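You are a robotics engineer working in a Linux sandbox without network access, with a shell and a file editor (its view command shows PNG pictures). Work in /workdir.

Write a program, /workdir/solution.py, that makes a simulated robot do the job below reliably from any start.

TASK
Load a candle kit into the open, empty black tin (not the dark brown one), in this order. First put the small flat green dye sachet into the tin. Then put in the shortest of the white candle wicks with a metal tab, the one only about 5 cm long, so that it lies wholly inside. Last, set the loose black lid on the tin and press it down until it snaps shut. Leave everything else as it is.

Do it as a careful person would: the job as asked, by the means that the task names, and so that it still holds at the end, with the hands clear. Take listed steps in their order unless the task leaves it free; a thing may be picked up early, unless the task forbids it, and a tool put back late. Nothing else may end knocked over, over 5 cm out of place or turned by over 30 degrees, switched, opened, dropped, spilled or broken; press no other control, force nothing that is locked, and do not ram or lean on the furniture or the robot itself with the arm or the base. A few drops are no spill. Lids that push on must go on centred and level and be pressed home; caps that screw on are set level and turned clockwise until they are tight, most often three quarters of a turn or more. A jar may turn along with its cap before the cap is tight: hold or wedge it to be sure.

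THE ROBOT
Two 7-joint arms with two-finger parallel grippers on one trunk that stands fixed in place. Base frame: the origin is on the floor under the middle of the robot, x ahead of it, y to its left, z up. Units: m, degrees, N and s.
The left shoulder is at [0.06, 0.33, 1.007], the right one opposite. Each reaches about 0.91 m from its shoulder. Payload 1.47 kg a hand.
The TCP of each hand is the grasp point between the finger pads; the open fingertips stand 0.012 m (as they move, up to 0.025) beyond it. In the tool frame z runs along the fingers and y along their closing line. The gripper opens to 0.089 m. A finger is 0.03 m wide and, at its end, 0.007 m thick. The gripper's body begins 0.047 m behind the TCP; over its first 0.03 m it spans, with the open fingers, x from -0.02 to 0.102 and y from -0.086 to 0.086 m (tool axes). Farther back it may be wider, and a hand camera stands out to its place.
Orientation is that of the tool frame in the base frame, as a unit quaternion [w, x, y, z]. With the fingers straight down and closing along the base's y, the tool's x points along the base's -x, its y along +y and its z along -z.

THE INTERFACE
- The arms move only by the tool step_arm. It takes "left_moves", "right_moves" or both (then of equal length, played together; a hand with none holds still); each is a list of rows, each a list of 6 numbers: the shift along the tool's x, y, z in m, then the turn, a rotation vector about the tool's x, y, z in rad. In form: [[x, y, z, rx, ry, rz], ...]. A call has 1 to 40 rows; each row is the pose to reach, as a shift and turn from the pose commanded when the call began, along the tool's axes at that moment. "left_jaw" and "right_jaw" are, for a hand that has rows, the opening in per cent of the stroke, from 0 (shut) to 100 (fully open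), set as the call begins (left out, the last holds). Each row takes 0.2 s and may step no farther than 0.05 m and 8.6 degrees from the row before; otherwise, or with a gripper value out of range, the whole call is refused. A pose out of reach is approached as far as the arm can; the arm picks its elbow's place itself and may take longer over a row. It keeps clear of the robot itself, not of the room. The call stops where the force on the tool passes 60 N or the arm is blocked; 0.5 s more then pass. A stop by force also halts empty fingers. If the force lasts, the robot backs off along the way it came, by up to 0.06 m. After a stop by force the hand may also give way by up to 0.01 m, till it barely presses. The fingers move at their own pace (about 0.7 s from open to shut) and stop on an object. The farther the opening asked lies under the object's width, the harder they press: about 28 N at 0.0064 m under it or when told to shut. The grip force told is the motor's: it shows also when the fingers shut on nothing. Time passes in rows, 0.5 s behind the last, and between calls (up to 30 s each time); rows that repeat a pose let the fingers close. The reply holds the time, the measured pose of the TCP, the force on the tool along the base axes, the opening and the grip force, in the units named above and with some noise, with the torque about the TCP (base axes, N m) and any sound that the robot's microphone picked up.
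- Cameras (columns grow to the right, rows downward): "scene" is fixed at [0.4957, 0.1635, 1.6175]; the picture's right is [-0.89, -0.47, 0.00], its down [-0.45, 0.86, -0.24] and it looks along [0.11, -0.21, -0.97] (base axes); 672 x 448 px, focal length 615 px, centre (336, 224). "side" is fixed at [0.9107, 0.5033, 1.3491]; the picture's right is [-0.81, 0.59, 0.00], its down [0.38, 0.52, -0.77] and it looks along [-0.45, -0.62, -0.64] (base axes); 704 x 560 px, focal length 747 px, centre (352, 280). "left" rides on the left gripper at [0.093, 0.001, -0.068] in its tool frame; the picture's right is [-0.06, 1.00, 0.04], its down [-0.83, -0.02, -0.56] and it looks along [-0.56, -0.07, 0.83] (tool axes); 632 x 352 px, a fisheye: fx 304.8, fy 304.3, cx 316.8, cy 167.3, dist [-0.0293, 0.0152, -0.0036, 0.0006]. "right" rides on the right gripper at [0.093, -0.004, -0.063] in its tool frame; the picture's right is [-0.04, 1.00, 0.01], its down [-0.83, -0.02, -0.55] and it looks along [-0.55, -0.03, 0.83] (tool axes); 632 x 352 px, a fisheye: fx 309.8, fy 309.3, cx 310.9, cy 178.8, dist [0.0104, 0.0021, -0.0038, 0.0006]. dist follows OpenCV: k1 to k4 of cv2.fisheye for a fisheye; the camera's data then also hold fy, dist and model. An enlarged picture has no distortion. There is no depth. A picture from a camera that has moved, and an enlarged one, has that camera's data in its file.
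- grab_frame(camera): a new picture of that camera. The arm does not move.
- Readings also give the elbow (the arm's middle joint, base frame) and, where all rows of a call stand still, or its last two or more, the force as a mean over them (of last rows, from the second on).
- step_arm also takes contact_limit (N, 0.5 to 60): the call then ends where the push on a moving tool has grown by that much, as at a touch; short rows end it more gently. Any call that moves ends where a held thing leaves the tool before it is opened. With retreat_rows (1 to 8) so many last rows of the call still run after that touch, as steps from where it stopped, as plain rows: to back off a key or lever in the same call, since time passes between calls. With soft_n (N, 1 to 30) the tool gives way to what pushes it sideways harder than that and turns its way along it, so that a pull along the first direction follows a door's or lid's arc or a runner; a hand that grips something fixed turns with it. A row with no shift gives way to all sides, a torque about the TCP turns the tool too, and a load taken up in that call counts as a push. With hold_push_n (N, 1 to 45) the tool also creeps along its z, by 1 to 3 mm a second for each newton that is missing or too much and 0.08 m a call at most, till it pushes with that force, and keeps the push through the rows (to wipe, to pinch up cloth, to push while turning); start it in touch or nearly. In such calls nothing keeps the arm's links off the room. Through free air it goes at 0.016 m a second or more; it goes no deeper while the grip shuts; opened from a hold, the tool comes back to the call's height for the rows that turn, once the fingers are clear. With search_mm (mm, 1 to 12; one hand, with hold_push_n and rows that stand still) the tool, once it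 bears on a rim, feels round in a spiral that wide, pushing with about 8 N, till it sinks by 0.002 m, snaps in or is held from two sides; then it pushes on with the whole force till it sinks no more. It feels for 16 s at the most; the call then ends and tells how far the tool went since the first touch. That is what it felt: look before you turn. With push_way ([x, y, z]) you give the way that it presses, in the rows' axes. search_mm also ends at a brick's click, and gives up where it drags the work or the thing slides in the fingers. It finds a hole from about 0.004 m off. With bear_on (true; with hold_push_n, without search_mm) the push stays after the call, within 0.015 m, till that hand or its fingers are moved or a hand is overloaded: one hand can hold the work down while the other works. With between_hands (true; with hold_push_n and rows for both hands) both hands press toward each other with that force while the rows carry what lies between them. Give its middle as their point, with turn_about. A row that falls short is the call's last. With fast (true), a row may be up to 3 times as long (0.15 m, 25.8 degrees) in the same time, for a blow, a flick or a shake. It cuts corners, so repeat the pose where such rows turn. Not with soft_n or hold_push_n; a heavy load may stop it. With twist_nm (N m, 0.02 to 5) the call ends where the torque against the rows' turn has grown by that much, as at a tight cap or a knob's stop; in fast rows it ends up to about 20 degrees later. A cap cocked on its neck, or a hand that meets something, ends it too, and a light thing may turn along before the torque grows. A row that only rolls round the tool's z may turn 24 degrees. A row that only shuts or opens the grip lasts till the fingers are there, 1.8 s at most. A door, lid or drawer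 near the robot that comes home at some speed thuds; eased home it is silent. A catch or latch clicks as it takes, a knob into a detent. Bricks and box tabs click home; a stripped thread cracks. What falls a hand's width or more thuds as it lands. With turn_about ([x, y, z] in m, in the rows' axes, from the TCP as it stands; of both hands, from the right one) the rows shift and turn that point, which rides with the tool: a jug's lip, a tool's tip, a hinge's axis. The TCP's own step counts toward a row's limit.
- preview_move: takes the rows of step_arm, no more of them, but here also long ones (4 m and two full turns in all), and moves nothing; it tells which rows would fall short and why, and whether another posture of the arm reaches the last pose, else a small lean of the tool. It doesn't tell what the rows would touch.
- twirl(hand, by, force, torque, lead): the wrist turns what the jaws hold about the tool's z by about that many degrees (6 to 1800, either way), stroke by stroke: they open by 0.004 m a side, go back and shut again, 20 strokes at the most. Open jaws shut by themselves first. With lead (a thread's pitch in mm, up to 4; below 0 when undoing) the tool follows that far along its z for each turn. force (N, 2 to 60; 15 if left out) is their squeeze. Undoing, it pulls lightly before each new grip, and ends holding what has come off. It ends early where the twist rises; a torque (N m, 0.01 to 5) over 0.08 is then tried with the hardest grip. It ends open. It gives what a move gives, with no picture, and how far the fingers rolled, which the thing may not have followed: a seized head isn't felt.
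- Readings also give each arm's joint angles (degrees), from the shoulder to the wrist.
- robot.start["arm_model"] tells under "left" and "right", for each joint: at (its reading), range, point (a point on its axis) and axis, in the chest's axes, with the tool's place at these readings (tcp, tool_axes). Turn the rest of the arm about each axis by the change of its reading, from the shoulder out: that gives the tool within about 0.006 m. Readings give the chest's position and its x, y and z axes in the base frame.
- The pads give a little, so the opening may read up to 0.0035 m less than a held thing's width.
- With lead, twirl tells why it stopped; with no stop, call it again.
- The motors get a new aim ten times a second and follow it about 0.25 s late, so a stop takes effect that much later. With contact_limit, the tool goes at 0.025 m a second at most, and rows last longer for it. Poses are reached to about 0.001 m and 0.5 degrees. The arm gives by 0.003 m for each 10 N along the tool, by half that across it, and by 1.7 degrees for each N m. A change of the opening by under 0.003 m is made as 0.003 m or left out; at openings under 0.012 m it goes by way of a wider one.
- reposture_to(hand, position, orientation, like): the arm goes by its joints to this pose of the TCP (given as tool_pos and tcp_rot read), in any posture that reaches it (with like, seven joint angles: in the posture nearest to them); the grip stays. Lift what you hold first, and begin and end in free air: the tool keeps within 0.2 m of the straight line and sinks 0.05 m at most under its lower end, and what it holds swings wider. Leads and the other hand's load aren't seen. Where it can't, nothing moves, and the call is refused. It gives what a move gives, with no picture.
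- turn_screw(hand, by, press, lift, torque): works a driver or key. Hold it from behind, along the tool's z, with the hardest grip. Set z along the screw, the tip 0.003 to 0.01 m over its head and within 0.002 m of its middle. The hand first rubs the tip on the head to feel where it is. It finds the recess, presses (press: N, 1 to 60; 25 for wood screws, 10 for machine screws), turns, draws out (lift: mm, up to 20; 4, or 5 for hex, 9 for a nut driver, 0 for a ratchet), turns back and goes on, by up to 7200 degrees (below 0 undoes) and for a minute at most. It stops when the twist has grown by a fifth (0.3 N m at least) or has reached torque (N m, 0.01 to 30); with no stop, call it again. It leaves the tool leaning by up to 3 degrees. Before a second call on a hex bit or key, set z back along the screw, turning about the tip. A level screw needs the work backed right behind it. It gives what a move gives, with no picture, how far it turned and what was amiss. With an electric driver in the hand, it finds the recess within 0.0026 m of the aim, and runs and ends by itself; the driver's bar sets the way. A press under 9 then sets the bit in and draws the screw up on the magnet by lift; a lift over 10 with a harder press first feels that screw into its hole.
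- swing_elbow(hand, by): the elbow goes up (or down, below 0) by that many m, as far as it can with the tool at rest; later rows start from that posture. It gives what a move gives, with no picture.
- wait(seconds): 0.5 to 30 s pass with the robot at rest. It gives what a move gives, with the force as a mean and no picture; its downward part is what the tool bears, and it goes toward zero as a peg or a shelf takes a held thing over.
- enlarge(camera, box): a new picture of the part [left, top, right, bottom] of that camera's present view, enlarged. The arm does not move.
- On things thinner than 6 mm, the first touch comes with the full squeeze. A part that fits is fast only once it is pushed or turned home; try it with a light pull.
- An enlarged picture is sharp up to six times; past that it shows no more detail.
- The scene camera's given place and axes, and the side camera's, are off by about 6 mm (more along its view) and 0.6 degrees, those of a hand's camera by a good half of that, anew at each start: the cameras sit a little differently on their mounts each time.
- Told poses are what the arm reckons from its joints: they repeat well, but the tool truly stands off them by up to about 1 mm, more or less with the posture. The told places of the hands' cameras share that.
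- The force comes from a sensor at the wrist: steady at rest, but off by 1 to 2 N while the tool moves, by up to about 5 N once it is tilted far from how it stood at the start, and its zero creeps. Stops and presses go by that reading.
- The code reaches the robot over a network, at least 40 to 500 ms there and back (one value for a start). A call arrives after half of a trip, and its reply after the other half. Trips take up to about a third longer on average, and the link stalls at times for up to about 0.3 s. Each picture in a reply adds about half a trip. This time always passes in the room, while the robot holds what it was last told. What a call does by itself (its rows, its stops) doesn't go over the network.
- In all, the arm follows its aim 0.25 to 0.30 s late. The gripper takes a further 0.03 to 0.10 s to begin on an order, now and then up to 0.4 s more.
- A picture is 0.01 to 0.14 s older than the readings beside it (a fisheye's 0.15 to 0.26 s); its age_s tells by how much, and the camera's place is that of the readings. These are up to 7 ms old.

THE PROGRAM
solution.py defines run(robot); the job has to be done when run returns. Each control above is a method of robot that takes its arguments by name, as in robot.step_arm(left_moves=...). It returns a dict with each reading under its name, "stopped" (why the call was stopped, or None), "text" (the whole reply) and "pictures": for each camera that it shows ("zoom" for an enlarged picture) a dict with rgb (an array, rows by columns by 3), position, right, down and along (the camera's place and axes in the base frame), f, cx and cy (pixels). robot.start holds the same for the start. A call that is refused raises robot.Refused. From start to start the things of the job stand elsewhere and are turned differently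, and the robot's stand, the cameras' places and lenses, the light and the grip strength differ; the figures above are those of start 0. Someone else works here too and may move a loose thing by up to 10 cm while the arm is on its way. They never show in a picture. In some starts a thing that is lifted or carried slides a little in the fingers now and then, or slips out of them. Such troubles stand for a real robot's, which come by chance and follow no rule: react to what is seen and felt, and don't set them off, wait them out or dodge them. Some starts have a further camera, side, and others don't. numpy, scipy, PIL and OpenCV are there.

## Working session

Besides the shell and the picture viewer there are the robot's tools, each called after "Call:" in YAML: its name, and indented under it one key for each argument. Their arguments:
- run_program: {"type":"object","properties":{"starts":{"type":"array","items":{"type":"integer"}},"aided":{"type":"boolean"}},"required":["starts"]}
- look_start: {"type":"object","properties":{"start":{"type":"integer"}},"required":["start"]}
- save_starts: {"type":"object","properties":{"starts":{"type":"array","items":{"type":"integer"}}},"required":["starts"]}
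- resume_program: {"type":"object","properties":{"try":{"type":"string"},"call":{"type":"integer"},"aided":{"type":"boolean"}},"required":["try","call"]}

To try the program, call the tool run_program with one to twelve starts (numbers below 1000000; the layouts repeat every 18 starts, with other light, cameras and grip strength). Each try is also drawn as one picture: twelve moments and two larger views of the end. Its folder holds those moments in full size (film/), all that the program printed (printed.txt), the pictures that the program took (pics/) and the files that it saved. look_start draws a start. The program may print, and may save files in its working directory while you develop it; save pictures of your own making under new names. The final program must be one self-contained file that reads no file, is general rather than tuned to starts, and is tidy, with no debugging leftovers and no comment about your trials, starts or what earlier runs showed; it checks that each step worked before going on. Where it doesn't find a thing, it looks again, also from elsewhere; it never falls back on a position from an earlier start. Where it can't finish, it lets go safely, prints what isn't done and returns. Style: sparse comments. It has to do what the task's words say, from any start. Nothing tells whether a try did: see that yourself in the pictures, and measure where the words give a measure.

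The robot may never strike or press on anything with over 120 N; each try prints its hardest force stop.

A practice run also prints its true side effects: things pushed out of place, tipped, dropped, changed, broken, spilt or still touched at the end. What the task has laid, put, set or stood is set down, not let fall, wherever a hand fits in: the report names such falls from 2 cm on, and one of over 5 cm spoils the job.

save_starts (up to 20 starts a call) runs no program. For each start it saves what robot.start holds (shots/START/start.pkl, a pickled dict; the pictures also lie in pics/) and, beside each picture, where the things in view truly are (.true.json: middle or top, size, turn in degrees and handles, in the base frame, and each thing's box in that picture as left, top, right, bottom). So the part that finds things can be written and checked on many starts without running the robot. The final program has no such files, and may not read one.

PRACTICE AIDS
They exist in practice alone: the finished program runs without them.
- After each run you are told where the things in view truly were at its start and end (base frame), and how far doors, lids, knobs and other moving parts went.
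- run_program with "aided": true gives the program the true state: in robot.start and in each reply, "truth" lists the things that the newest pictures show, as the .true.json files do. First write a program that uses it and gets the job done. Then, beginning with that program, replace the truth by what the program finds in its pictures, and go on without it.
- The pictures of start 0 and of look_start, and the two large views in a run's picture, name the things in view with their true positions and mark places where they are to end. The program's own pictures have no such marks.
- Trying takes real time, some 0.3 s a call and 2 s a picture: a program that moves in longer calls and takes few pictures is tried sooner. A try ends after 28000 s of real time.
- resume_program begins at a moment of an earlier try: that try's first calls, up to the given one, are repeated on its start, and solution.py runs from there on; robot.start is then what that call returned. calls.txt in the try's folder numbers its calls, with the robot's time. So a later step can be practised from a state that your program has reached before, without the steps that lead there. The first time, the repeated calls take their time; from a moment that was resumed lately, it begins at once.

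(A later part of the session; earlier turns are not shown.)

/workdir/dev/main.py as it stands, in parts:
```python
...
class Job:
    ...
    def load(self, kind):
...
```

Call:
run_program:
  starts: [128,129,130,132,133,134,135,136,137,138,139,140]

```text
start 128: the program ran to its end; ended at 309 s after 150 calls; force stops 0; side effects: none; picture: runs/057_start128/film.png
truly, at the start (base frame, m): green dye sachet middle [0.684, -0.02, 0.768], turned 29.0 degrees; black tin middle [0.665, -0.13, 0.785], turned 48.0 degrees; very short tabbed candle wick middle [0.622, 0.077, 0.77], turned 2.0 degrees; dark blue rag middle [0.734, -0.289, 0.774], its own corners [[0.64, -0.231, 0.769], [0.687, -0.212, 0.771], [0.833, -0.29, 0.769], [0.806, -0.243, 0.769]], 55% lying open; scale unit key middle [0.719, 0.274, 0.79], slid to -0.0 (shut 0.0, open 0.001); scale tare key middle [0.718, 0.294, 0.79], slid to -0.0 (shut 0.0, open 0.001); scale power key middle [0.718, 0.315, 0.79], slid to -0.0 (shut 0.0, open 0.001); white paper serviette middle [0.774, 0.137, 0.769], its own corners [[0.702, 0.166, 0.767], [0.71, 0.173, 0.767], [0.839, 0.179, 0.768], [0.83, 0.186, 0.768]], 53% lying open
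truly, at the end (base frame, m): green dye sachet middle [0.668, -0.123, 0.772], turned 55.0 degrees; black tin middle [0.663, -0.128, 0.785], turned 48.0 degrees; very short tabbed candle wick middle [0.666, -0.125, 0.775], turned -31.0 degrees; scale power key middle [0.718, 0.315, 0.79], slid to -0.0 (shut 0.0, open 0.001); scale tare key middle [0.718, 0.294, 0.79], slid to -0.0 (shut 0.0, open 0.001); scale unit key middle [0.719, 0.274, 0.79], slid to -0.0 (shut 0.0, open 0.001)
truly, parts that move: scale unit key slides from 0 (shut) to 1 (open) mm: -0 at the start, -0 to -0 on the way, -0 at the end; scale tare key slides from 0 (shut) to 1 (open) mm: -0 at the start, -0 to -0 on the way, -0 at the end; scale power key slides from 0 (shut) to 1 (open) mm: -0 at the start, -0 to -0 on the way, -0 at the end; thermometer power key slides from 0 (shut) to 1 (open) mm: -0 at the start, -0 to -0 on the way, -0 at the end; thermometer unit key slides from 0 (shut) to 1 (open) mm: -0 at the start, -0 to -0 on the way, -0 at the end; lighter button slides from 0 (shut) to 4 (open) mm: -0 at the start, -0 to -0 on the way, -0 at the end
The sachet and the wick are in the tin, and its lid has snapped shut.

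start 129: the program ran to its end; ended at 242 s after 129 calls; force stops 0; side effects: none; picture: runs/057_start129/film.png
truly, at the start (base frame, m): green dye sachet middle [0.645, -0.024, 0.692], turned -54.0 degrees; black tin middle [0.565, -0.063, 0.708], turned 107.0 degrees; very short tabbed candle wick middle [0.559, 0.025, 0.694], turned 28.0 degrees; dark blue rag middle [0.663, -0.182, 0.697], its own corners [[0.574, -0.135, 0.693], [0.616, -0.115, 0.694], [0.752, -0.177, 0.693], [0.725, -0.136, 0.693]], 55% lying open; waxy gold tin middle [0.821, -0.195, 0.71], turned -92.0 degrees; scale unit key middle [0.595, 0.299, 0.712], slid to -0.0 (shut 0.0, open 0.001); black tin lid middle [0.746, -0.065, 0.696], turned -123.0 degrees; scale tare key middle [0.595, 0.318, 0.712], slid to -0.0 (shut 0.0, open 0.001); scale power key middle [0.596, 0.337, 0.712], slid to -0.0 (shut 0.0, open 0.001); probe sheath middle [0.838, -0.119, 0.697], turned 96.0 degrees; white paper serviette middle [0.674, 0.207, 0.693], its own corners [[0.606, 0.229, 0.691], [0.613, 0.236, 0.692], [0.73, 0.249, 0.692], [0.721, 0.254, 0.692]], 53% lying open; white kitchen scale middle [0.669, 0.35, 0.707], turned -91.0 degrees; gold tin lid middle [0.919, -0.138, 0.728], turned -101.0 degrees; copper tin lid middle [0.872, -0.074, 0.698], turned -87.0 degrees; probe thermometer middle [0.834, -0.062, 0.697], turned 121.0 degrees; shut gold tin middle [0.919, -0.138, 0.711], turned -101.0 degrees
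truly, at the end (base frame, m): green dye sachet middle [0.567, -0.069, 0.696], turned -63.0 degrees; black tin middle [0.563, -0.065, 0.708], turned 104.0 degrees; very short tabbed candle wick middle [0.568, -0.066, 0.698], turned 24.0 degrees; scale power key middle [0.596, 0.337, 0.712], slid to -0.0 (shut 0.0, open 0.001); scale tare key middle [0.595, 0.318, 0.712], slid to -0.0 (shut 0.0, open 0.001); scale unit key middle [0.595, 0.299, 0.712], slid to -0.0 (shut 0.0, open 0.001); dark blue rag middle [0.663, -0.182, 0.697], its own corners [[0.574, -0.135, 0.693], [0.616, -0.115, 0.694], [0.752, -0.177, 0.693], [0.725, -0.136, 0.693]], 55% lying open; white kitchen scale middle [0.669, 0.35, 0.707], turned -91.0 degrees; black tin lid middle [0.563, -0.065, 0.721], turned -35.0 degrees
truly, parts that move: scale unit key slides from 0 (shut) to 1 (open) mm: -0 at the start, -0 to -0 on the way, -0 at the end; scale tare key slides from 0 (shut) to 1 (open) mm: -0 at the start, -0 to -0 on the way, -0 at the end; scale power key slides from 0 (shut) to 1 (open) mm: -0 at the start, -0 to -0 on the way, -0 at the end; thermometer power key slides from 0 (shut) to 1 (open) mm: -0 at the start, -0 to -0 on the way, -0 at the end; thermometer unit key slides from 0 (shut) to 1 (open) mm: -0 at the start, -0 to -0 on the way, -0 at the end; lighter button slides from 0 (shut) to 4 (open) mm: -0 at the start, -0 to -0 on the way, -0 at the end
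The sachet and the wick are in the tin, and its lid has snapped shut.

start 130: the program ran to its end; ended at 198 s after 109 calls; force stops 0; side effects: none; picture: runs/057_start130/film.png
truly, at the start (base frame, m): green dye sachet middle [0.649, -0.047, 0.694], turned 17.0 degrees; black tin middle [0.611, 0.065, 0.709], turned -68.0 degrees; very short tabbed candle wick middle [0.632, -0.095, 0.696], turned -3.0 degrees; scale unit key middle [0.642, 0.248, 0.713], slid to -0.0 (shut 0.0, open 0.001); scale tare key middle [0.641, 0.267, 0.713], slid to -0.0 (shut 0.0, open 0.001); scale power key middle [0.64, 0.286, 0.713], slid to -0.0 (shut 0.0, open 0.001); white kitchen scale middle [0.712, 0.303, 0.709], turned -88.0 degrees; white paper serviette middle [0.736, 0.166, 0.695], its own corners [[0.67, 0.19, 0.693], [0.677, 0.196, 0.693], [0.792, 0.207, 0.694], [0.784, 0.212, 0.694]], 53% lying open; wick sticker middle [0.822, 0.145, 0.693], turned -124.0 degrees; wooden craft stick middle [0.887, 0.111, 0.75], turned -143.0 degrees; wooden craft stick middle [0.895, 0.084, 0.748], turned 144.0 degrees; wooden craft stick middle [0.872, 0.038, 0.747], turned -132.0 degrees; crumpled tissue middle [0.705, 0.563, 0.704]; purple wax bowl middle [0.897, 0.065, 0.72], turned -20.0 degrees; dark blue rag middle [0.715, -0.218, 0.699], its own corners [[0.628, -0.169, 0.695], [0.67, -0.15, 0.696], [0.804, -0.215, 0.695], [0.778, -0.174, 0.695]], 55% lying open
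truly, at the end (base frame, m): green dye sachet middle [0.612, 0.064, 0.697], turned 36.0 degrees; black tin middle [0.61, 0.065, 0.709], turned -70.0 degrees; very short tabbed candle wick middle [0.613, 0.064, 0.7], turned 34.0 degrees; scale power key middle [0.64, 0.286, 0.713], slid to -0.0 (shut 0.0, open 0.001); scale tare key middle [0.641, 0.267, 0.713], slid to -0.0 (shut 0.0, open 0.001); scale unit key middle [0.642, 0.248, 0.713], slid to -0.0 (shut 0.0, open 0.001); white kitchen scale middle [0.712, 0.303, 0.709], turned -88.0 degrees; crumpled tissue middle [0.705, 0.563, 0.704]
truly, parts that move: scale unit key slides from 0 (shut) to 1 (open) mm: -0 at the start, -0 to -0 on the way, -0 at the end; scale tare key slides from 0 (shut) to 1 (open) mm: -0 at the start, -0 to -0 on the way, -0 at the end; scale power key slides from 0 (shut) to 1 (open) mm: -0 at the start, -0 to -0 on the way, -0 at the end; thermometer power key slides from 0 (shut) to 1 (open) mm: -0 at the start, -0 to -0 on the way, -0 at the end; thermometer unit key slides from 0 (shut) to 1 (open) mm: -0 at the start, -0 to -0 on the way, -0 at the end; lighter button slides from 0 (shut) to 4 (open) mm: -0 at the start, -0 to -0 on the way, -0 at the end
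The sachet and the wick are in the tin, and its lid has snapped shut.

start 132: the program ran to its end; ended at 4 s after 2 calls; force stops 0; side effects: none; picture: runs/057_start132/film.png
truly, at the start (base frame, m): green dye sachet middle [0.532, 0.024, 0.68], turned 109.0 degrees; black tin middle [0.564, -0.059, 0.696], turned 28.0 degrees; very short tabbed candle wick middle [0.629, 0.009, 0.683], turned 0.0 degrees; scale unit key middle [0.621, 0.284, 0.7], slid to -0.0 (shut 0.0, open 0.001); scale tare key middle [0.626, 0.302, 0.7], slid to -0.0 (shut 0.0, open 0.001); scale power key middle [0.631, 0.32, 0.7], slid to -0.0 (shut 0.0, open 0.001); white kitchen scale middle [0.704, 0.313, 0.696], turned -107.0 degrees; dark blue rag middle [0.63, -0.239, 0.686], its own corners [[0.55, -0.181, 0.682], [0.593, -0.168, 0.683], [0.718, -0.246, 0.682], [0.697, -0.203, 0.682]], 55% lying open; white paper serviette middle [0.69, 0.137, 0.681], its own corners [[0.628, 0.167, 0.68], [0.635, 0.173, 0.68], [0.751, 0.172, 0.681], [0.743, 0.177, 0.68]], 53% lying open; wick sticker middle [0.768, 0.1, 0.68], turned -89.0 degrees; waxy gold tin middle [0.777, -0.271, 0.698], turned -131.0 degrees; black tin lid middle [0.729, -0.128, 0.685], turned -109.0 degrees; wooden craft stick middle [0.834, 0.068, 0.736], turned -149.0 degrees; wooden craft stick middle [0.839, 0.039, 0.735], turned 138.0 degrees; wooden craft stick middle [0.811, -0.004, 0.733], turned -138.0 degrees; probe sheath middle [0.808, -0.2, 0.686], turned 88.0 degrees
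truly, at the end (base frame, m): green dye sachet middle [0.532, 0.024, 0.68], turned 109.0 degrees; black tin middle [0.564, -0.059, 0.696], turned 28.0 degrees; very short tabbed candle wick middle [0.629, 0.009, 0.683], turned 0.0 degrees; dark blue rag middle [0.63, -0.239, 0.686], its own corners [[0.55, -0.181, 0.682], [0.593, -0.168, 0.683], [0.718, -0.246, 0.682], [0.697, -0.203, 0.682]], 55% lying open; scale power key middle [0.631, 0.32, 0.7], slid to -0.0 (shut 0.0, open 0.001); scale tare key middle [0.626, 0.302, 0.7], slid to -0.0 (shut 0.0, open 0.001); scale unit key middle [0.621, 0.284, 0.7], slid to -0.0 (shut 0.0, open 0.001); waxy gold tin middle [0.777, -0.271, 0.698], turned -131.0 degrees; black tin lid middle [0.729, -0.128, 0.685], turned -109.0 degrees; white kitchen scale middle [0.704, 0.313, 0.696], turned -107.0 degrees; probe sheath middle [0.808, -0.2, 0.686], turned 88.0 degrees; crumpled tissue middle [0.702, 0.532, 0.691]; gold tin lid middle [0.87, -0.224, 0.716], turned -113.0 degrees; probe thermometer middle [0.812, -0.144, 0.686], turned 113.0 degrees; shut gold tin middle [0.87, -0.224, 0.7], turned -113.0 degrees
truly, parts that move: scale unit key slides from 0 (shut) to 1 (open) mm: -0 at the start, -0 to -0 on the way, -0 at the end; scale tare key slides from 0 (shut) to 1 (open) mm: -0 at the start, -0 to -0 on the way, -0 at the end; scale power key slides from 0 (shut) to 1 (open) mm: -0 at the start, -0 to -0 on the way, -0 at the end
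Stopped: it found no way there; nothing moved. Not done: look over the table; find the tin; put the dye sachet into the tin; put the short wick into the tin; set the lid on the tin; press the lid shut.

start 133: the program ran to its end; ended at 212 s after 109 calls; force stops 0; side effects: none; picture: runs/057_start133/film.png
truly, at the start (base frame, m): green dye sachet middle [0.711, 0.171, 0.723], turned -12.0 degrees; black tin middle [0.615, 0.136, 0.739], turned 81.0 degrees; very short tabbed candle wick middle [0.595, 0.057, 0.725], turned 110.0 degrees; dark blue rag middle [0.719, -0.143, 0.729], its own corners [[0.626, -0.096, 0.724], [0.669, -0.075, 0.725], [0.811, -0.136, 0.724], [0.782, -0.094, 0.724]], 55% lying open; black tin lid middle [0.791, -0.012, 0.728], turned -122.0 degrees; scale unit key middle [0.613, 0.377, 0.743], slid to -0.0 (shut 0.0, open 0.001); waxy gold tin middle [0.864, -0.132, 0.742], turned -124.0 degrees; scale tare key middle [0.617, 0.396, 0.743], slid to -0.0 (shut 0.0, open 0.001); scale power key middle [0.622, 0.415, 0.743], slid to -0.0 (shut 0.0, open 0.001)
truly, at the end (base frame, m): green dye sachet middle [0.611, 0.139, 0.727], turned -20.0 degrees; black tin middle [0.614, 0.137, 0.739], turned 81.0 degrees; very short tabbed candle wick middle [0.613, 0.142, 0.73], turned 156.0 degrees; scale unit key middle [0.613, 0.377, 0.743], slid to -0.0 (shut 0.0, open 0.001); scale tare key middle [0.617, 0.396, 0.743], slid to -0.0 (shut 0.0, open 0.001); scale power key middle [0.622, 0.415, 0.743], slid to -0.0 (shut 0.0, open 0.001)
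truly, parts that move: scale unit key slides from 0 (shut) to 1 (open) mm: -0 at the start, -0 to -0 on the way, -0 at the end; scale tare key slides from 0 (shut) to 1 (open) mm: -0 at the start, -0 to -0 on the way, -0 at the end; scale power key slides from 0 (shut) to 1 (open) mm: -0 at the start, -0 to -0 on the way, -0 at the end; thermometer power key slides from 0 (shut) to 1 (open) mm: -0 at the start, -0 to -0 on the way, -0 at the end; thermometer unit key slides from 0 (shut) to 1 (open) mm: -0 at the start, -0 to -0 on the way, -0 at the end; lighter button slides from 0 (shut) to 4 (open) mm: -0 at the start, -0 to -0 on the way, -0 at the end
The sachet and the wick are in the tin, and its lid has snapped shut.

start 134: the program ran to its end; ended at 272 s after 147 calls; force stops 0; side effects: none; picture: runs/057_start134/film.png
truly, at the start (base frame, m): green dye sachet middle [0.672, 0.149, 0.767], turned -96.0 degrees; black tin middle [0.617, -0.015, 0.784], turned -75.0 degrees; very short tabbed candle wick middle [0.579, 0.259, 0.769], turned 115.0 degrees; scale unit key middle [0.63, 0.389, 0.789], slid to -0.0 (shut 0.0, open 0.001); scale tare key middle [0.623, 0.409, 0.789], slid to -0.0 (shut 0.0, open 0.001); dark blue rag middle [0.726, -0.131, 0.773], its own corners [[0.624, -0.086, 0.768], [0.669, -0.061, 0.77], [0.825, -0.118, 0.768], [0.791, -0.075, 0.768]], 55% lying open; scale power key middle [0.617, 0.428, 0.789], slid to -0.0 (shut 0.0, open 0.001); white paper serviette middle [0.705, 0.298, 0.768], its own corners [[0.629, 0.317, 0.766], [0.635, 0.326, 0.767], [0.763, 0.35, 0.767], [0.753, 0.355, 0.767]], 53% lying open; white kitchen scale middle [0.69, 0.468, 0.784], turned -73.0 degrees
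truly, at the end (base frame, m): green dye sachet middle [0.615, -0.015, 0.771], turned -121.0 degrees; black tin middle [0.617, -0.015, 0.784], turned -74.0 degrees; very short tabbed candle wick middle [0.617, -0.013, 0.774], turned 144.0 degrees; scale power key middle [0.617, 0.428, 0.789], slid to -0.0 (shut 0.0, open 0.001); scale tare key middle [0.623, 0.409, 0.789], slid to -0.0 (shut 0.0, open 0.001); scale unit key middle [0.63, 0.389, 0.789], slid to -0.0 (shut 0.0, open 0.001); white kitchen scale middle [0.69, 0.468, 0.784], turned -73.0 degrees; white paper serviette middle [0.705, 0.298, 0.768], its own corners [[0.629, 0.317, 0.766], [0.635, 0.326, 0.767], [0.763, 0.35, 0.767], [0.753, 0.355, 0.767]], 53% lying open
truly, parts that move: scale unit key slides from 0 (shut) to 1 (open) mm: -0 at the start, -0 to -0 on the way, -0 at the end; scale tare key slides from 0 (shut) to 1 (open) mm: -0 at the start, -0 to -0 on the way, -0 at the end; scale power key slides from 0 (shut) to 1 (open) mm: -0 at the start, -0 to -0 on the way, -0 at the end; thermometer power key slides from 0 (shut) to 1 (open) mm: -0 at the start, -0 to -0 on the way, -0 at the end; thermometer unit key slides from 0 (shut) to 1 (open) mm: -0 at the start, -0 to -0 on the way, -0 at the end; lighter button slides from 0 (shut) to 4 (open) mm: -0 at the start, -0 to -0 on the way, -0 at the end
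The sachet and the wick are in the tin, and its lid has snapped shut.

start 135: the program ran to its end; ended at 231 s after 120 calls; force stops 0; side effects: none; picture: runs/057_start135/film.png
truly, at the start (base frame, m): green dye sachet middle [0.647, 0.055, 0.793], turned -79.0 degrees; black tin middle [0.63, -0.085, 0.811], turned 33.0 degrees; very short tabbed candle wick middle [0.666, -0.182, 0.795], turned 2.0 degrees; crumpled tissue middle [0.703, 0.592, 0.805]; dark blue rag middle [0.647, -0.303, 0.799], its own corners [[0.551, -0.239, 0.794], [0.601, -0.222, 0.796], [0.748, -0.308, 0.794], [0.722, -0.259, 0.794]], 55% lying open; scale unit key middle [0.655, 0.323, 0.815], slid to -0.0 (shut 0.0, open 0.001); scale tare key middle [0.67, 0.34, 0.815], slid to -0.0 (shut 0.0, open 0.001); scale power key middle [0.684, 0.356, 0.815], slid to -0.0 (shut 0.0, open 0.001)
truly, at the end (base frame, m): green dye sachet middle [0.633, -0.085, 0.797], turned -65.0 degrees; black tin middle [0.634, -0.085, 0.811], turned 35.0 degrees; very short tabbed candle wick middle [0.637, -0.087, 0.8], turned 23.0 degrees; scale unit key middle [0.655, 0.323, 0.815], slid to -0.0 (shut 0.0, open 0.001); scale tare key middle [0.67, 0.34, 0.815], slid to -0.0 (shut 0.0, open 0.001); scale power key middle [0.684, 0.356, 0.815], slid to -0.0 (shut 0.0, open 0.001); dark blue rag middle [0.647, -0.303, 0.799], its own corners [[0.551, -0.239, 0.794], [0.601, -0.222, 0.796], [0.748, -0.308, 0.794], [0.722, -0.259, 0.794]], 55% lying open
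truly, parts that move: scale unit key slides from 0 (shut) to 1 (open) mm: -0 at the start, -0 to -0 on the way, -0 at the end; scale tare key slides from 0 (shut) to 1 (open) mm: -0 at the start, -0 to -0 on the way, -0 at the end; scale power key slides from 0 (shut) to 1 (open) mm: -0 at the start, -0 to -0 on the way, -0 at the end; lighter button slides from 0 (shut) to 4 (open) mm: -0 at the start, -0 to -0 on the way, -0 at the end; thermometer power key slides from 0 (shut) to 1 (open) mm: -0 at the start, -0 to -0 on the way, -0 at the end; thermometer unit key slides from 0 (shut) to 1 (open) mm: -0 at the start, -0 to -0 on the way, -0 at the end
The sachet and the wick are in the tin, and its lid has snapped shut.

start 136: the program ran to its end; ended at 288 s after 146 calls; force stops 0; side effects: none; picture: runs/057_start136/film.png
truly, at the start (base frame, m): green dye sachet middle [0.58, -0.04, 0.714], turned -138.0 degrees; black tin middle [0.628, -0.125, 0.73], turned -145.0 degrees; very short tabbed candle wick middle [0.597, 0.098, 0.716], turned -73.0 degrees; dark blue rag middle [0.679, -0.255, 0.72], its own corners [[0.592, -0.201, 0.716], [0.636, -0.184, 0.717], [0.771, -0.256, 0.715], [0.746, -0.213, 0.716]], 55% lying open; scale tare key middle [0.663, 0.246, 0.734], slid to -0.0 (shut 0.0, open 0.001); scale power key middle [0.652, 0.262, 0.734], slid to -0.0 (shut 0.0, open 0.001); scale unit key middle [0.673, 0.23, 0.734], slid to -0.0 (shut 0.0, open 0.001); white paper serviette middle [0.717, 0.139, 0.715], its own corners [[0.65, 0.166, 0.714], [0.657, 0.173, 0.714], [0.777, 0.179, 0.714], [0.768, 0.184, 0.714]], 53% lying open; black tin lid middle [0.764, -0.137, 0.719], turned -90.0 degrees; waxy gold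 tin middle [0.825, -0.258, 0.733], turned -44.0 degrees; white kitchen scale middle [0.707, 0.315, 0.73], turned -57.0 degrees
truly, at the end (base frame, m): green dye sachet middle [0.624, -0.125, 0.718], turned -127.0 degrees; black tin middle [0.625, -0.124, 0.73], turned -143.0 degrees; very short tabbed candle wick middle [0.626, -0.129, 0.721], turned -37.0 degrees; scale power key middle [0.652, 0.262, 0.734], slid to -0.0 (shut 0.0, open 0.001); scale tare key middle [0.663, 0.246, 0.734], slid to -0.0 (shut 0.0, open 0.001); dark blue rag middle [0.679, -0.255, 0.72], its own corners [[0.592, -0.201, 0.716], [0.636, -0.184, 0.717], [0.771, -0.256, 0.715], [0.746, -0.213, 0.716]], 55% lying open; scale unit key middle [0.673, 0.23, 0.734], slid to -0.0 (shut 0.0, open 0.001); white kitchen scale middle [0.707, 0.315, 0.73], turned -57.0 degrees; black tin lid middle [0.625, -0.124, 0.744], turned -137.0 degrees
truly, parts that move: scale tare key slides from 0 (shut) to 1 (open) mm: -0 at the start, -0 to -0 on the way, -0 at the end; scale power key slides from 0 (shut) to 1 (open) mm: -0 at the start, -0 to -0 on the way, -0 at the end; scale unit key slides from 0 (shut) to 1 (open) mm: -0 at the start, -0 to -0 on the way, -0 at the end; thermometer power key slides from 0 (shut) to 1 (open) mm: -0 at the start, -0 to -0 on the way, -0 at the end; thermometer unit key slides from 0 (shut) to 1 (open) mm: -0 at the start, -0 to -0 on the way, -0 at the end; lighter button slides from 0 (shut) to 4 (open) mm: -0 at the start, -0 to -0 on the way, -0 at the end
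The sachet and the wick are in the tin, and its lid has snapped shut.

start 137: the program ran to its end; ended at 298 s after 144 calls; force stops 0; side effects: none; picture: runs/057_start137/film.png
truly, at the start (base frame, m): green dye sachet middle [0.748, 0.15, 0.773], turned -125.0 degrees; black tin middle [0.653, -0.04, 0.791], turned -110.0 degrees; very short tabbed candle wick middle [0.624, 0.236, 0.775], turned -85.0 degrees; scale unit key middle [0.577, 0.334, 0.795], slid to -0.0 (shut 0.0, open 0.001); scale tare key middle [0.574, 0.355, 0.795], slid to -0.0 (shut 0.0, open 0.001); scale power key middle [0.57, 0.376, 0.795], slid to -0.0 (shut 0.0, open 0.001); white kitchen scale middle [0.648, 0.406, 0.79], turned -80.0 degrees; white paper serviette middle [0.711, 0.238, 0.774], its own corners [[0.635, 0.258, 0.772], [0.642, 0.266, 0.773], [0.771, 0.29, 0.773], [0.761, 0.294, 0.773]], 53% lying open
truly, at the end (base frame, m): green dye sachet middle [0.646, -0.041, 0.777], turned -125.0 degrees; black tin middle [0.648, -0.04, 0.791], turned -114.0 degrees; very short tabbed candle wick middle [0.647, -0.047, 0.78], turned -48.0 degrees; scale power key middle [0.57, 0.376, 0.795], slid to -0.0 (shut 0.0, open 0.001); scale tare key middle [0.574, 0.355, 0.795], slid to -0.0 (shut 0.0, open 0.001); scale unit key middle [0.577, 0.334, 0.795], slid to -0.0 (shut 0.0, open 0.001); white kitchen scale middle [0.648, 0.406, 0.79], turned -80.0 degrees
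truly, parts that move: scale unit key slides from 0 (shut) to 1 (open) mm: -0 at the start, -0 to -0 on the way, -0 at the end; scale tare key slides from 0 (shut) to 1 (open) mm: -0 at the start, -0 to -0 on the way, -0 at the end; scale power key slides from 0 (shut) to 1 (open) mm: -0 at the start, -0 to -0 on the way, -0 at the end; thermometer power key slides from 0 (shut) to 1 (open) mm: -0 at the start, -0 to -0 on the way, -0 at the end; thermometer unit key slides from 0 (shut) to 1 (open) mm: -0 at the start, -0 to -0 on the way, -0 at the end; lighter button slides from 0 (shut) to 4 (open) mm: -0 at the start, -0 to -0 on the way, -0 at the end
The sachet and the wick are in the tin, and its lid has snapped shut.

start 138: the program ran to its end; ended at 324 s after 166 calls; force stops 0; side effects: none; picture: runs/057_start138/film.png
truly, at the start (base frame, m): green dye sachet middle [0.589, -0.055, 0.762], turned -121.0 degrees; black tin middle [0.752, 0.004, 0.779], turned -113.0 degrees; very short tabbed candle wick middle [0.601, -0.133, 0.764], turned -62.0 degrees; scale unit key middle [0.615, 0.303, 0.784], slid to -0.0 (shut 0.0, open 0.001); scale tare key middle [0.615, 0.323, 0.784], slid to -0.0 (shut 0.0, open 0.001); scale power key middle [0.616, 0.344, 0.784], slid to -0.0 (shut 0.0, open 0.001); white paper serviette middle [0.739, 0.193, 0.763], its own corners [[0.666, 0.217, 0.761], [0.673, 0.225, 0.762], [0.801, 0.24, 0.762], [0.791, 0.245, 0.762]], 53% lying open; white kitchen scale middle [0.696, 0.359, 0.779], turned -91.0 degrees; dark blue rag middle [0.728, -0.231, 0.768], its own corners [[0.63, -0.179, 0.763], [0.676, -0.158, 0.765], [0.826, -0.226, 0.763], [0.796, -0.181, 0.763]], 55% lying open
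truly, at the end (base frame, m): green dye sachet middle [0.749, 0.003, 0.766], turned -117.0 degrees; black tin middle [0.75, 0.003, 0.779], turned -116.0 degrees; very short tabbed candle wick middle [0.75, -0.001, 0.769], turned -32.0 degrees; scale power key middle [0.616, 0.344, 0.784], slid to -0.0 (shut 0.0, open 0.001); scale tare key middle [0.615, 0.323, 0.784], slid to -0.0 (shut 0.0, open 0.001); scale unit key middle [0.615, 0.303, 0.784], slid to -0.0 (shut 0.0, open 0.001); white kitchen scale middle [0.696, 0.359, 0.779], turned -91.0 degrees
truly, parts that move: scale unit key slides from 0 (shut) to 1 (open) mm: -0 at the start, -0 to -0 on the way, -0 at the end; scale tare key slides from 0 (shut) to 1 (open) mm: -0 at the start, -0 to -0 on the way, -0 at the end; scale power key slides from 0 (shut) to 1 (open) mm: -0 at the start, -0 to -0 on the way, -0 at the end; thermometer power key slides from 0 (shut) to 1 (open) mm: -0 at the start, -0 to -0 on the way, -0 at the end; thermometer unit key slides from 0 (shut) to 1 (open) mm: -0 at the start, -0 to -0 on the way, -0 at the end; lighter button slides from 0 (shut) to 4 (open) mm: -0 at the start, -0 to -0 on the way, -0 at the end
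The sachet and the wick are in the tin, and its lid has snapped shut.

start 139: the program ran to its end; ended at 229 s after 124 calls; force stops 0; side effects: none; picture: runs/057_start139/film.png
truly, at the start (base frame, m): green dye sachet middle [0.694, -0.347, 0.789], turned -18.0 degrees; black tin middle [0.622, -0.574, 0.807], turned 151.0 degrees; very short tabbed candle wick middle [0.461, -0.406, 0.791], turned -97.0 degrees; scale power key middle [0.526, -0.138, 0.811], slid to -0.0 (shut 0.0, open 0.001); scale tare key middle [0.514, -0.155, 0.811], slid to -0.0 (shut 0.0, open 0.001); crumpled tissue middle [0.574, 0.084, 0.801]; scale unit key middle [0.502, -0.173, 0.811], slid to -0.0 (shut 0.0, open 0.001); white paper serviette middle [0.599, -0.367, 0.79], its own corners [[0.525, -0.339, 0.788], [0.533, -0.331, 0.789], [0.665, -0.322, 0.789], [0.655, -0.316, 0.789]], 53% lying open; white kitchen scale middle [0.603, -0.171, 0.806], turned -125.0 degrees; wooden craft stick middle [0.75, -0.516, 0.849], turned -133.0 degrees; wick sticker middle [0.692, -0.385, 0.788], turned -122.0 degrees; wooden craft stick middle [0.77, -0.433, 0.852], turned -144.0 degrees; wooden craft stick middle [0.778, -0.465, 0.851], turned 143.0 degrees; black tin lid middle [0.656, -0.679, 0.794], turned -62.0 degrees; purple wax bowl middle [0.78, -0.485, 0.819], turned -21.0 degrees; wooden craft stick middle [0.803, -0.519, 0.852], turned -137.0 degrees
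truly, at the end (base frame, m): green dye sachet middle [0.623, -0.567, 0.793], turned -26.0 degrees; black tin middle [0.622, -0.571, 0.807], turned 148.0 degrees; very short tabbed candle wick middle [0.627, -0.566, 0.796], turned -22.0 degrees; wax crumb middle [0.526, -0.536, 0.788], turned 23.0 degrees; white paper serviette middle [0.599, -0.367, 0.79], its own corners [[0.525, -0.339, 0.788], [0.533, -0.331, 0.789], [0.665, -0.322, 0.789], [0.655, -0.316, 0.789]], 53% lying open; wax crumb middle [0.601, -0.452, 0.789], turned 66.0 degrees; scale unit key middle [0.502, -0.173, 0.811], slid to -0.0 (shut 0.0, open 0.001); scale tare key middle [0.514, -0.155, 0.811], slid to -0.0 (shut 0.0, open 0.001); sponge middle [0.641, 0.485, 0.805]; black tin lid middle [0.622, -0.571, 0.822], turned -89.0 degrees; teaspoon middle [0.564, 0.618, 0.796], turned -67.0 degrees; scale power key middle [0.526, -0.138, 0.811], slid to -0.0 (shut 0.0, open 0.001); white kitchen scale middle [0.603, -0.171, 0.806], turned -125.0 degrees; wick sticker middle [0.692, -0.385, 0.788], turned -122.0 degrees
truly, parts that move: scale power key slides from 0 (shut) to 1 (open) mm: -0 at the start, -0 to -0 on the way, -0 at the end; scale tare key slides from 0 (shut) to 1 (open) mm: -0 at the start, -0 to -0 on the way, -0 at the end; scale unit key slides from 0 (shut) to 1 (open) mm: -0 at the start, -0 to -0 on the way, -0 at the end; lighter button slides from 0 (shut) to 4 (open) mm: -0 at the start, -0 to -0 on the way, -0 at the end; thermometer power key slides from 0 (shut) to 1 (open) mm: -0 at the start, -0 to -0 on the way, -0 at the end; thermometer unit key slides from 0 (shut) to 1 (open) mm: -0 at the start, -0 to -0 on the way, -0 at the end
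The sachet and the wick are in the tin, and its lid has snapped shut.

start 140: the program ran to its end; ended at 227 s after 113 calls; force stops 0; side effects: none; picture: runs/057_start140/film.png
truly, at the start (base frame, m): green dye sachet middle [0.579, 0.173, 0.796], turned 142.0 degrees; black tin middle [0.56, -0.106, 0.814], turned -73.0 degrees; very short tabbed candle wick middle [0.573, 0.087, 0.799], turned -75.0 degrees; dark blue rag middle [0.665, -0.227, 0.802], its own corners [[0.563, -0.172, 0.798], [0.612, -0.15, 0.799], [0.768, -0.222, 0.797], [0.737, -0.175, 0.798]], 55% lying open
truly, at the end (base frame, m): green dye sachet middle [0.561, -0.1, 0.8], turned 109.0 degrees; black tin middle [0.56, -0.105, 0.814], turned -74.0 degrees; very short tabbed candle wick middle [0.563, -0.103, 0.804], turned -173.0 degrees; scale unit key middle [0.58, 0.429, 0.819], slid to -0.0 (shut 0.0, open 0.001); scale tare key middle [0.594, 0.445, 0.819], slid to -0.0 (shut 0.0, open 0.001); scale power key middle [0.608, 0.461, 0.819], slid to -0.0 (shut 0.0, open 0.001); black tin lid middle [0.56, -0.105, 0.829], turned -23.0 degrees; white kitchen scale middle [0.682, 0.417, 0.814], turned -132.0 degrees; dark blue rag middle [0.665, -0.227, 0.802], its own corners [[0.563, -0.172, 0.798], [0.612, -0.15, 0.799], [0.768, -0.222, 0.797], [0.737, -0.175, 0.798]], 55% lying open
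truly, parts that move: scale unit key slides from 0 (shut) to 1 (open) mm: -0 at the start, -0 to -0 on the way, -0 at the end; scale tare key slides from 0 (shut) to 1 (open) mm: -0 at the start, -0 to -0 on the way, -0 at the end; scale power key slides from 0 (shut) to 1 (open) mm: -0 at the start, -0 to -0 on the way, -0 at the end; thermometer power key slides from 0 (shut) to 1 (open) mm: -0 at the start, -0 to -0 on the way, -0 at the end; thermometer unit key slides from 0 (shut) to 1 (open) mm: -0 at the start, -0 to -0 on the way, -0 at the end; lighter button slides from 0 (shut) to 4 (open) mm: -0 at the start, -0 to -0 on the way, -0 at the end
The sachet and the wick are in the tin, and its lid has snapped shut.
```

```bash
cd /workdir && cat runs/057_start132/calls.txt | cut -c1-400; ls shots | wc -l; ls dev
```

```text
1 3.9 s reposture_to
36
D.pkl
base.py
collect.py
common.py
data.py
droop.py
droop2.py
events.py
logs.py
main.py
main_025.py
main_031.py
main_041.py
main_057.py
mk.sh
mounts.pkl
mounts2.pkl
o1.txt
pr.sh
rec.py
replay.py
sync.py
t.py
t1.py
t2.py
t3.py
t4.py
t5.py
tagpics.py
tl.py
tracer.py
tv.py
vis.py
vis2.py
x1.py
x10.py
x11.py
x12.py
x13.py
x2.py
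x3.py
x4.py
x5.py
x6.py
x7.py
x8.py
x9.py
```

Call:
save_starts:
  starts: [132]

```text
shots/132: start.pkl, pics/000_scene.true.json, pics/000_right.true.json, pics/000_left.true.json, pics/000_side.true.json
```

View /workdir/runs/057_start132/film.png

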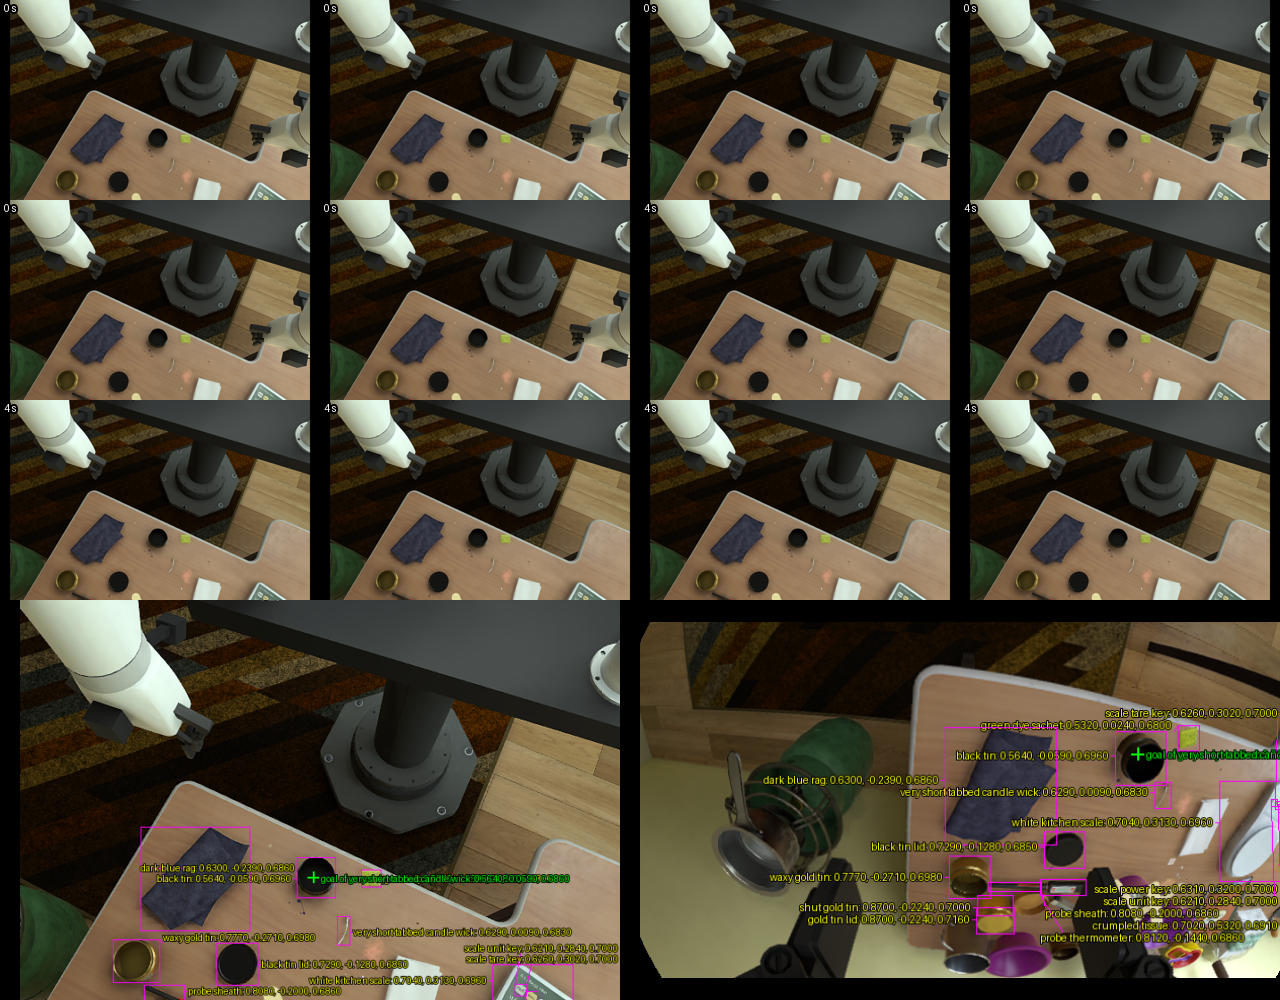

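```bash
cd /workdir && python3 - <<'E'
import pickle, glob, numpy as np, os
np.set_printoptions(suppress=True, precision=3, linewidth=200)
s=pickle.load(open('shots/132/start.pkl','rb'))
for a in ('left','right'):
    print(132,a,s[a+'_tool_pos'],s[a+'_tcp_rot'],s[a+'_joint angles'],s[a+'_elbow'])
print(s['arm_model']['right'].keys(), s['arm_model']['right']['range'])
rows=[]
for d in sorted(glob.glob('runs/0*')):
    if int(os.path.basename(d)[:3]) not in (25,27,31,38,41,49) or not os.path.exists(d+'/log.pkl'): continue
    L=pickle.load(open(d+'/log.pkl','rb'))
    s=L[0][2]
    for k,a in enumerate(('left','right')):
        rows.append((os.path.basename(d)[9:],a,s[a+'_tool_pos'],s[a+'_joint angles'],L[2][2][a+'_joint angles'],round(L[k+1][2]['clock']-L[k][2]['clock'],1)))
pickle.dump(rows,open('/tmp/rows.pkl','wb'))
for a in ('left','right'):
    R=[r for r in rows if r[1]==a]
    for i in (2,3,4,5):
        X=np.array([r[i] for r in R]); print(a,i,X.min(0),np.median(X,0),X.max(0))
for r in rows:
    if int(r[0])%18==6: print(r)
E
```

```text
132 left [0.5307, 0.2243, 0.9249] [0.0, 0.0, 1.0, 0.0] [-4.9, 5.1, 17.9, 118.3, -1.9, 56.8, -166.0] [0.1371, 0.32, 1.2939]
132 right [0.5133, -0.2804, 0.9629] [0.001, 0.001, 1.0, 0.0] [-79.9, 35.6, 99.9, 117.9, -36.9, 73.0, -145.3] [0.14, -0.4821, 1.2498]
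dict_keys(['at', 'range', 'point', 'axis', 'slides', 'tcp', 'tool_axes']) [[-175.0, 175.0], [-116.0, 118.0], [-175.0, 175.0], [-3.0, 181.0], [-175.0, 175.0], [-95.0, 178.0], [-175.0, 175.0]]
left 2 [ 0.32  -0.027  0.938] [0.42  0.179 1.046] [0.615 0.539 1.147]
left 3 [ -52.   -43.7  -66.7   86.   -38.4   58.2 -165.2] [  49.1  -16.6  -17.6  118.1   -5.7   77.8 -143.3] [ 96.8  19.9  26.7 128.8   4.9  93.7 144.2]
left 4 [-24.6 -29.9  -6.4 112.6  -3.2  59.6  -5.2] [-11.6 -29.4  -0.7 131.6  -0.3  78.    0.2] [ -5.  -26.5  11.3 146.9   6.   94.1   3.1]
left 5 3.4 3.8 4.1
right 2 [ 0.267 -0.485  0.929] [ 0.422 -0.204  1.049] [ 0.604 -0.089  1.148]
right 3 [ -87.9  -55.4  -87.7   92.1  -45.5   64.2 -155. ] [  65.1  -26.8  -36.3  118.2  -21.7   81.8 -140.2] [116.5  47.3 108.  140.6  14.8 100.6 146.5]
right 4 [-24.4 -29.8 -14.2 112.5  -7.4  57.8  -4.8] [-11.7 -29.2  -0.5 131.1  -0.2  78.7   0.3] [  2.7 -26.5  11.1 148.    5.8  94.2   6.3]
right 5 3.3 3.7 4.1
('78', 'left', [0.4431, 0.1323, 0.9848], [45.9, -8.3, -17.7, 122.6, -2.8, 65.4, -150.5], [-7.6, -28.8, -4.0, 140.9, -2.2, 67.9, 2.0], 4.0)
('78', 'right', [0.5296, -0.2537, 0.9422], [-70.2, 29.9, 90.0, 116.5, -32.8, 67.2, -146.2], [-23.4, -27.1, 10.0, 146.5, 5.6, 60.3, -4.8], 4.1)
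('96', 'left', [0.4489, 0.1132, 0.9976], [34.3, -5.6, -5.0, 118.1, -0.5, 67.6, -150.5], [-10.2, -28.9, -1.7, 138.9, -1.0, 70.2, 1.1], 4.0)
('96', 'right', [0.4881, -0.1928, 0.9293], [-69.3, 32.6, 96.8, 122.9, -35.6, 66.0, -134.9], [2.7, -26.5, -14.2, 148.0, -7.4, 57.8, 6.3], 3.8)
('114', 'left', [0.4267, 0.1792, 1.0069], [73.3, -22.5, -44.4, 125.8, -16.4, 71.5, -143.4], [-11.6, -29.5, -0.6, 137.9, -0.2, 71.4, 0.0], 3.7)
('114', 'right', [0.5703, -0.2771, 0.9779], [-61.6, 28.3, 80.4, 104.3, -29.3, 72.9, -153.1], [-5.2, -28.5, -6.3, 141.8, -3.0, 66.7, 2.8], 3.8)
```

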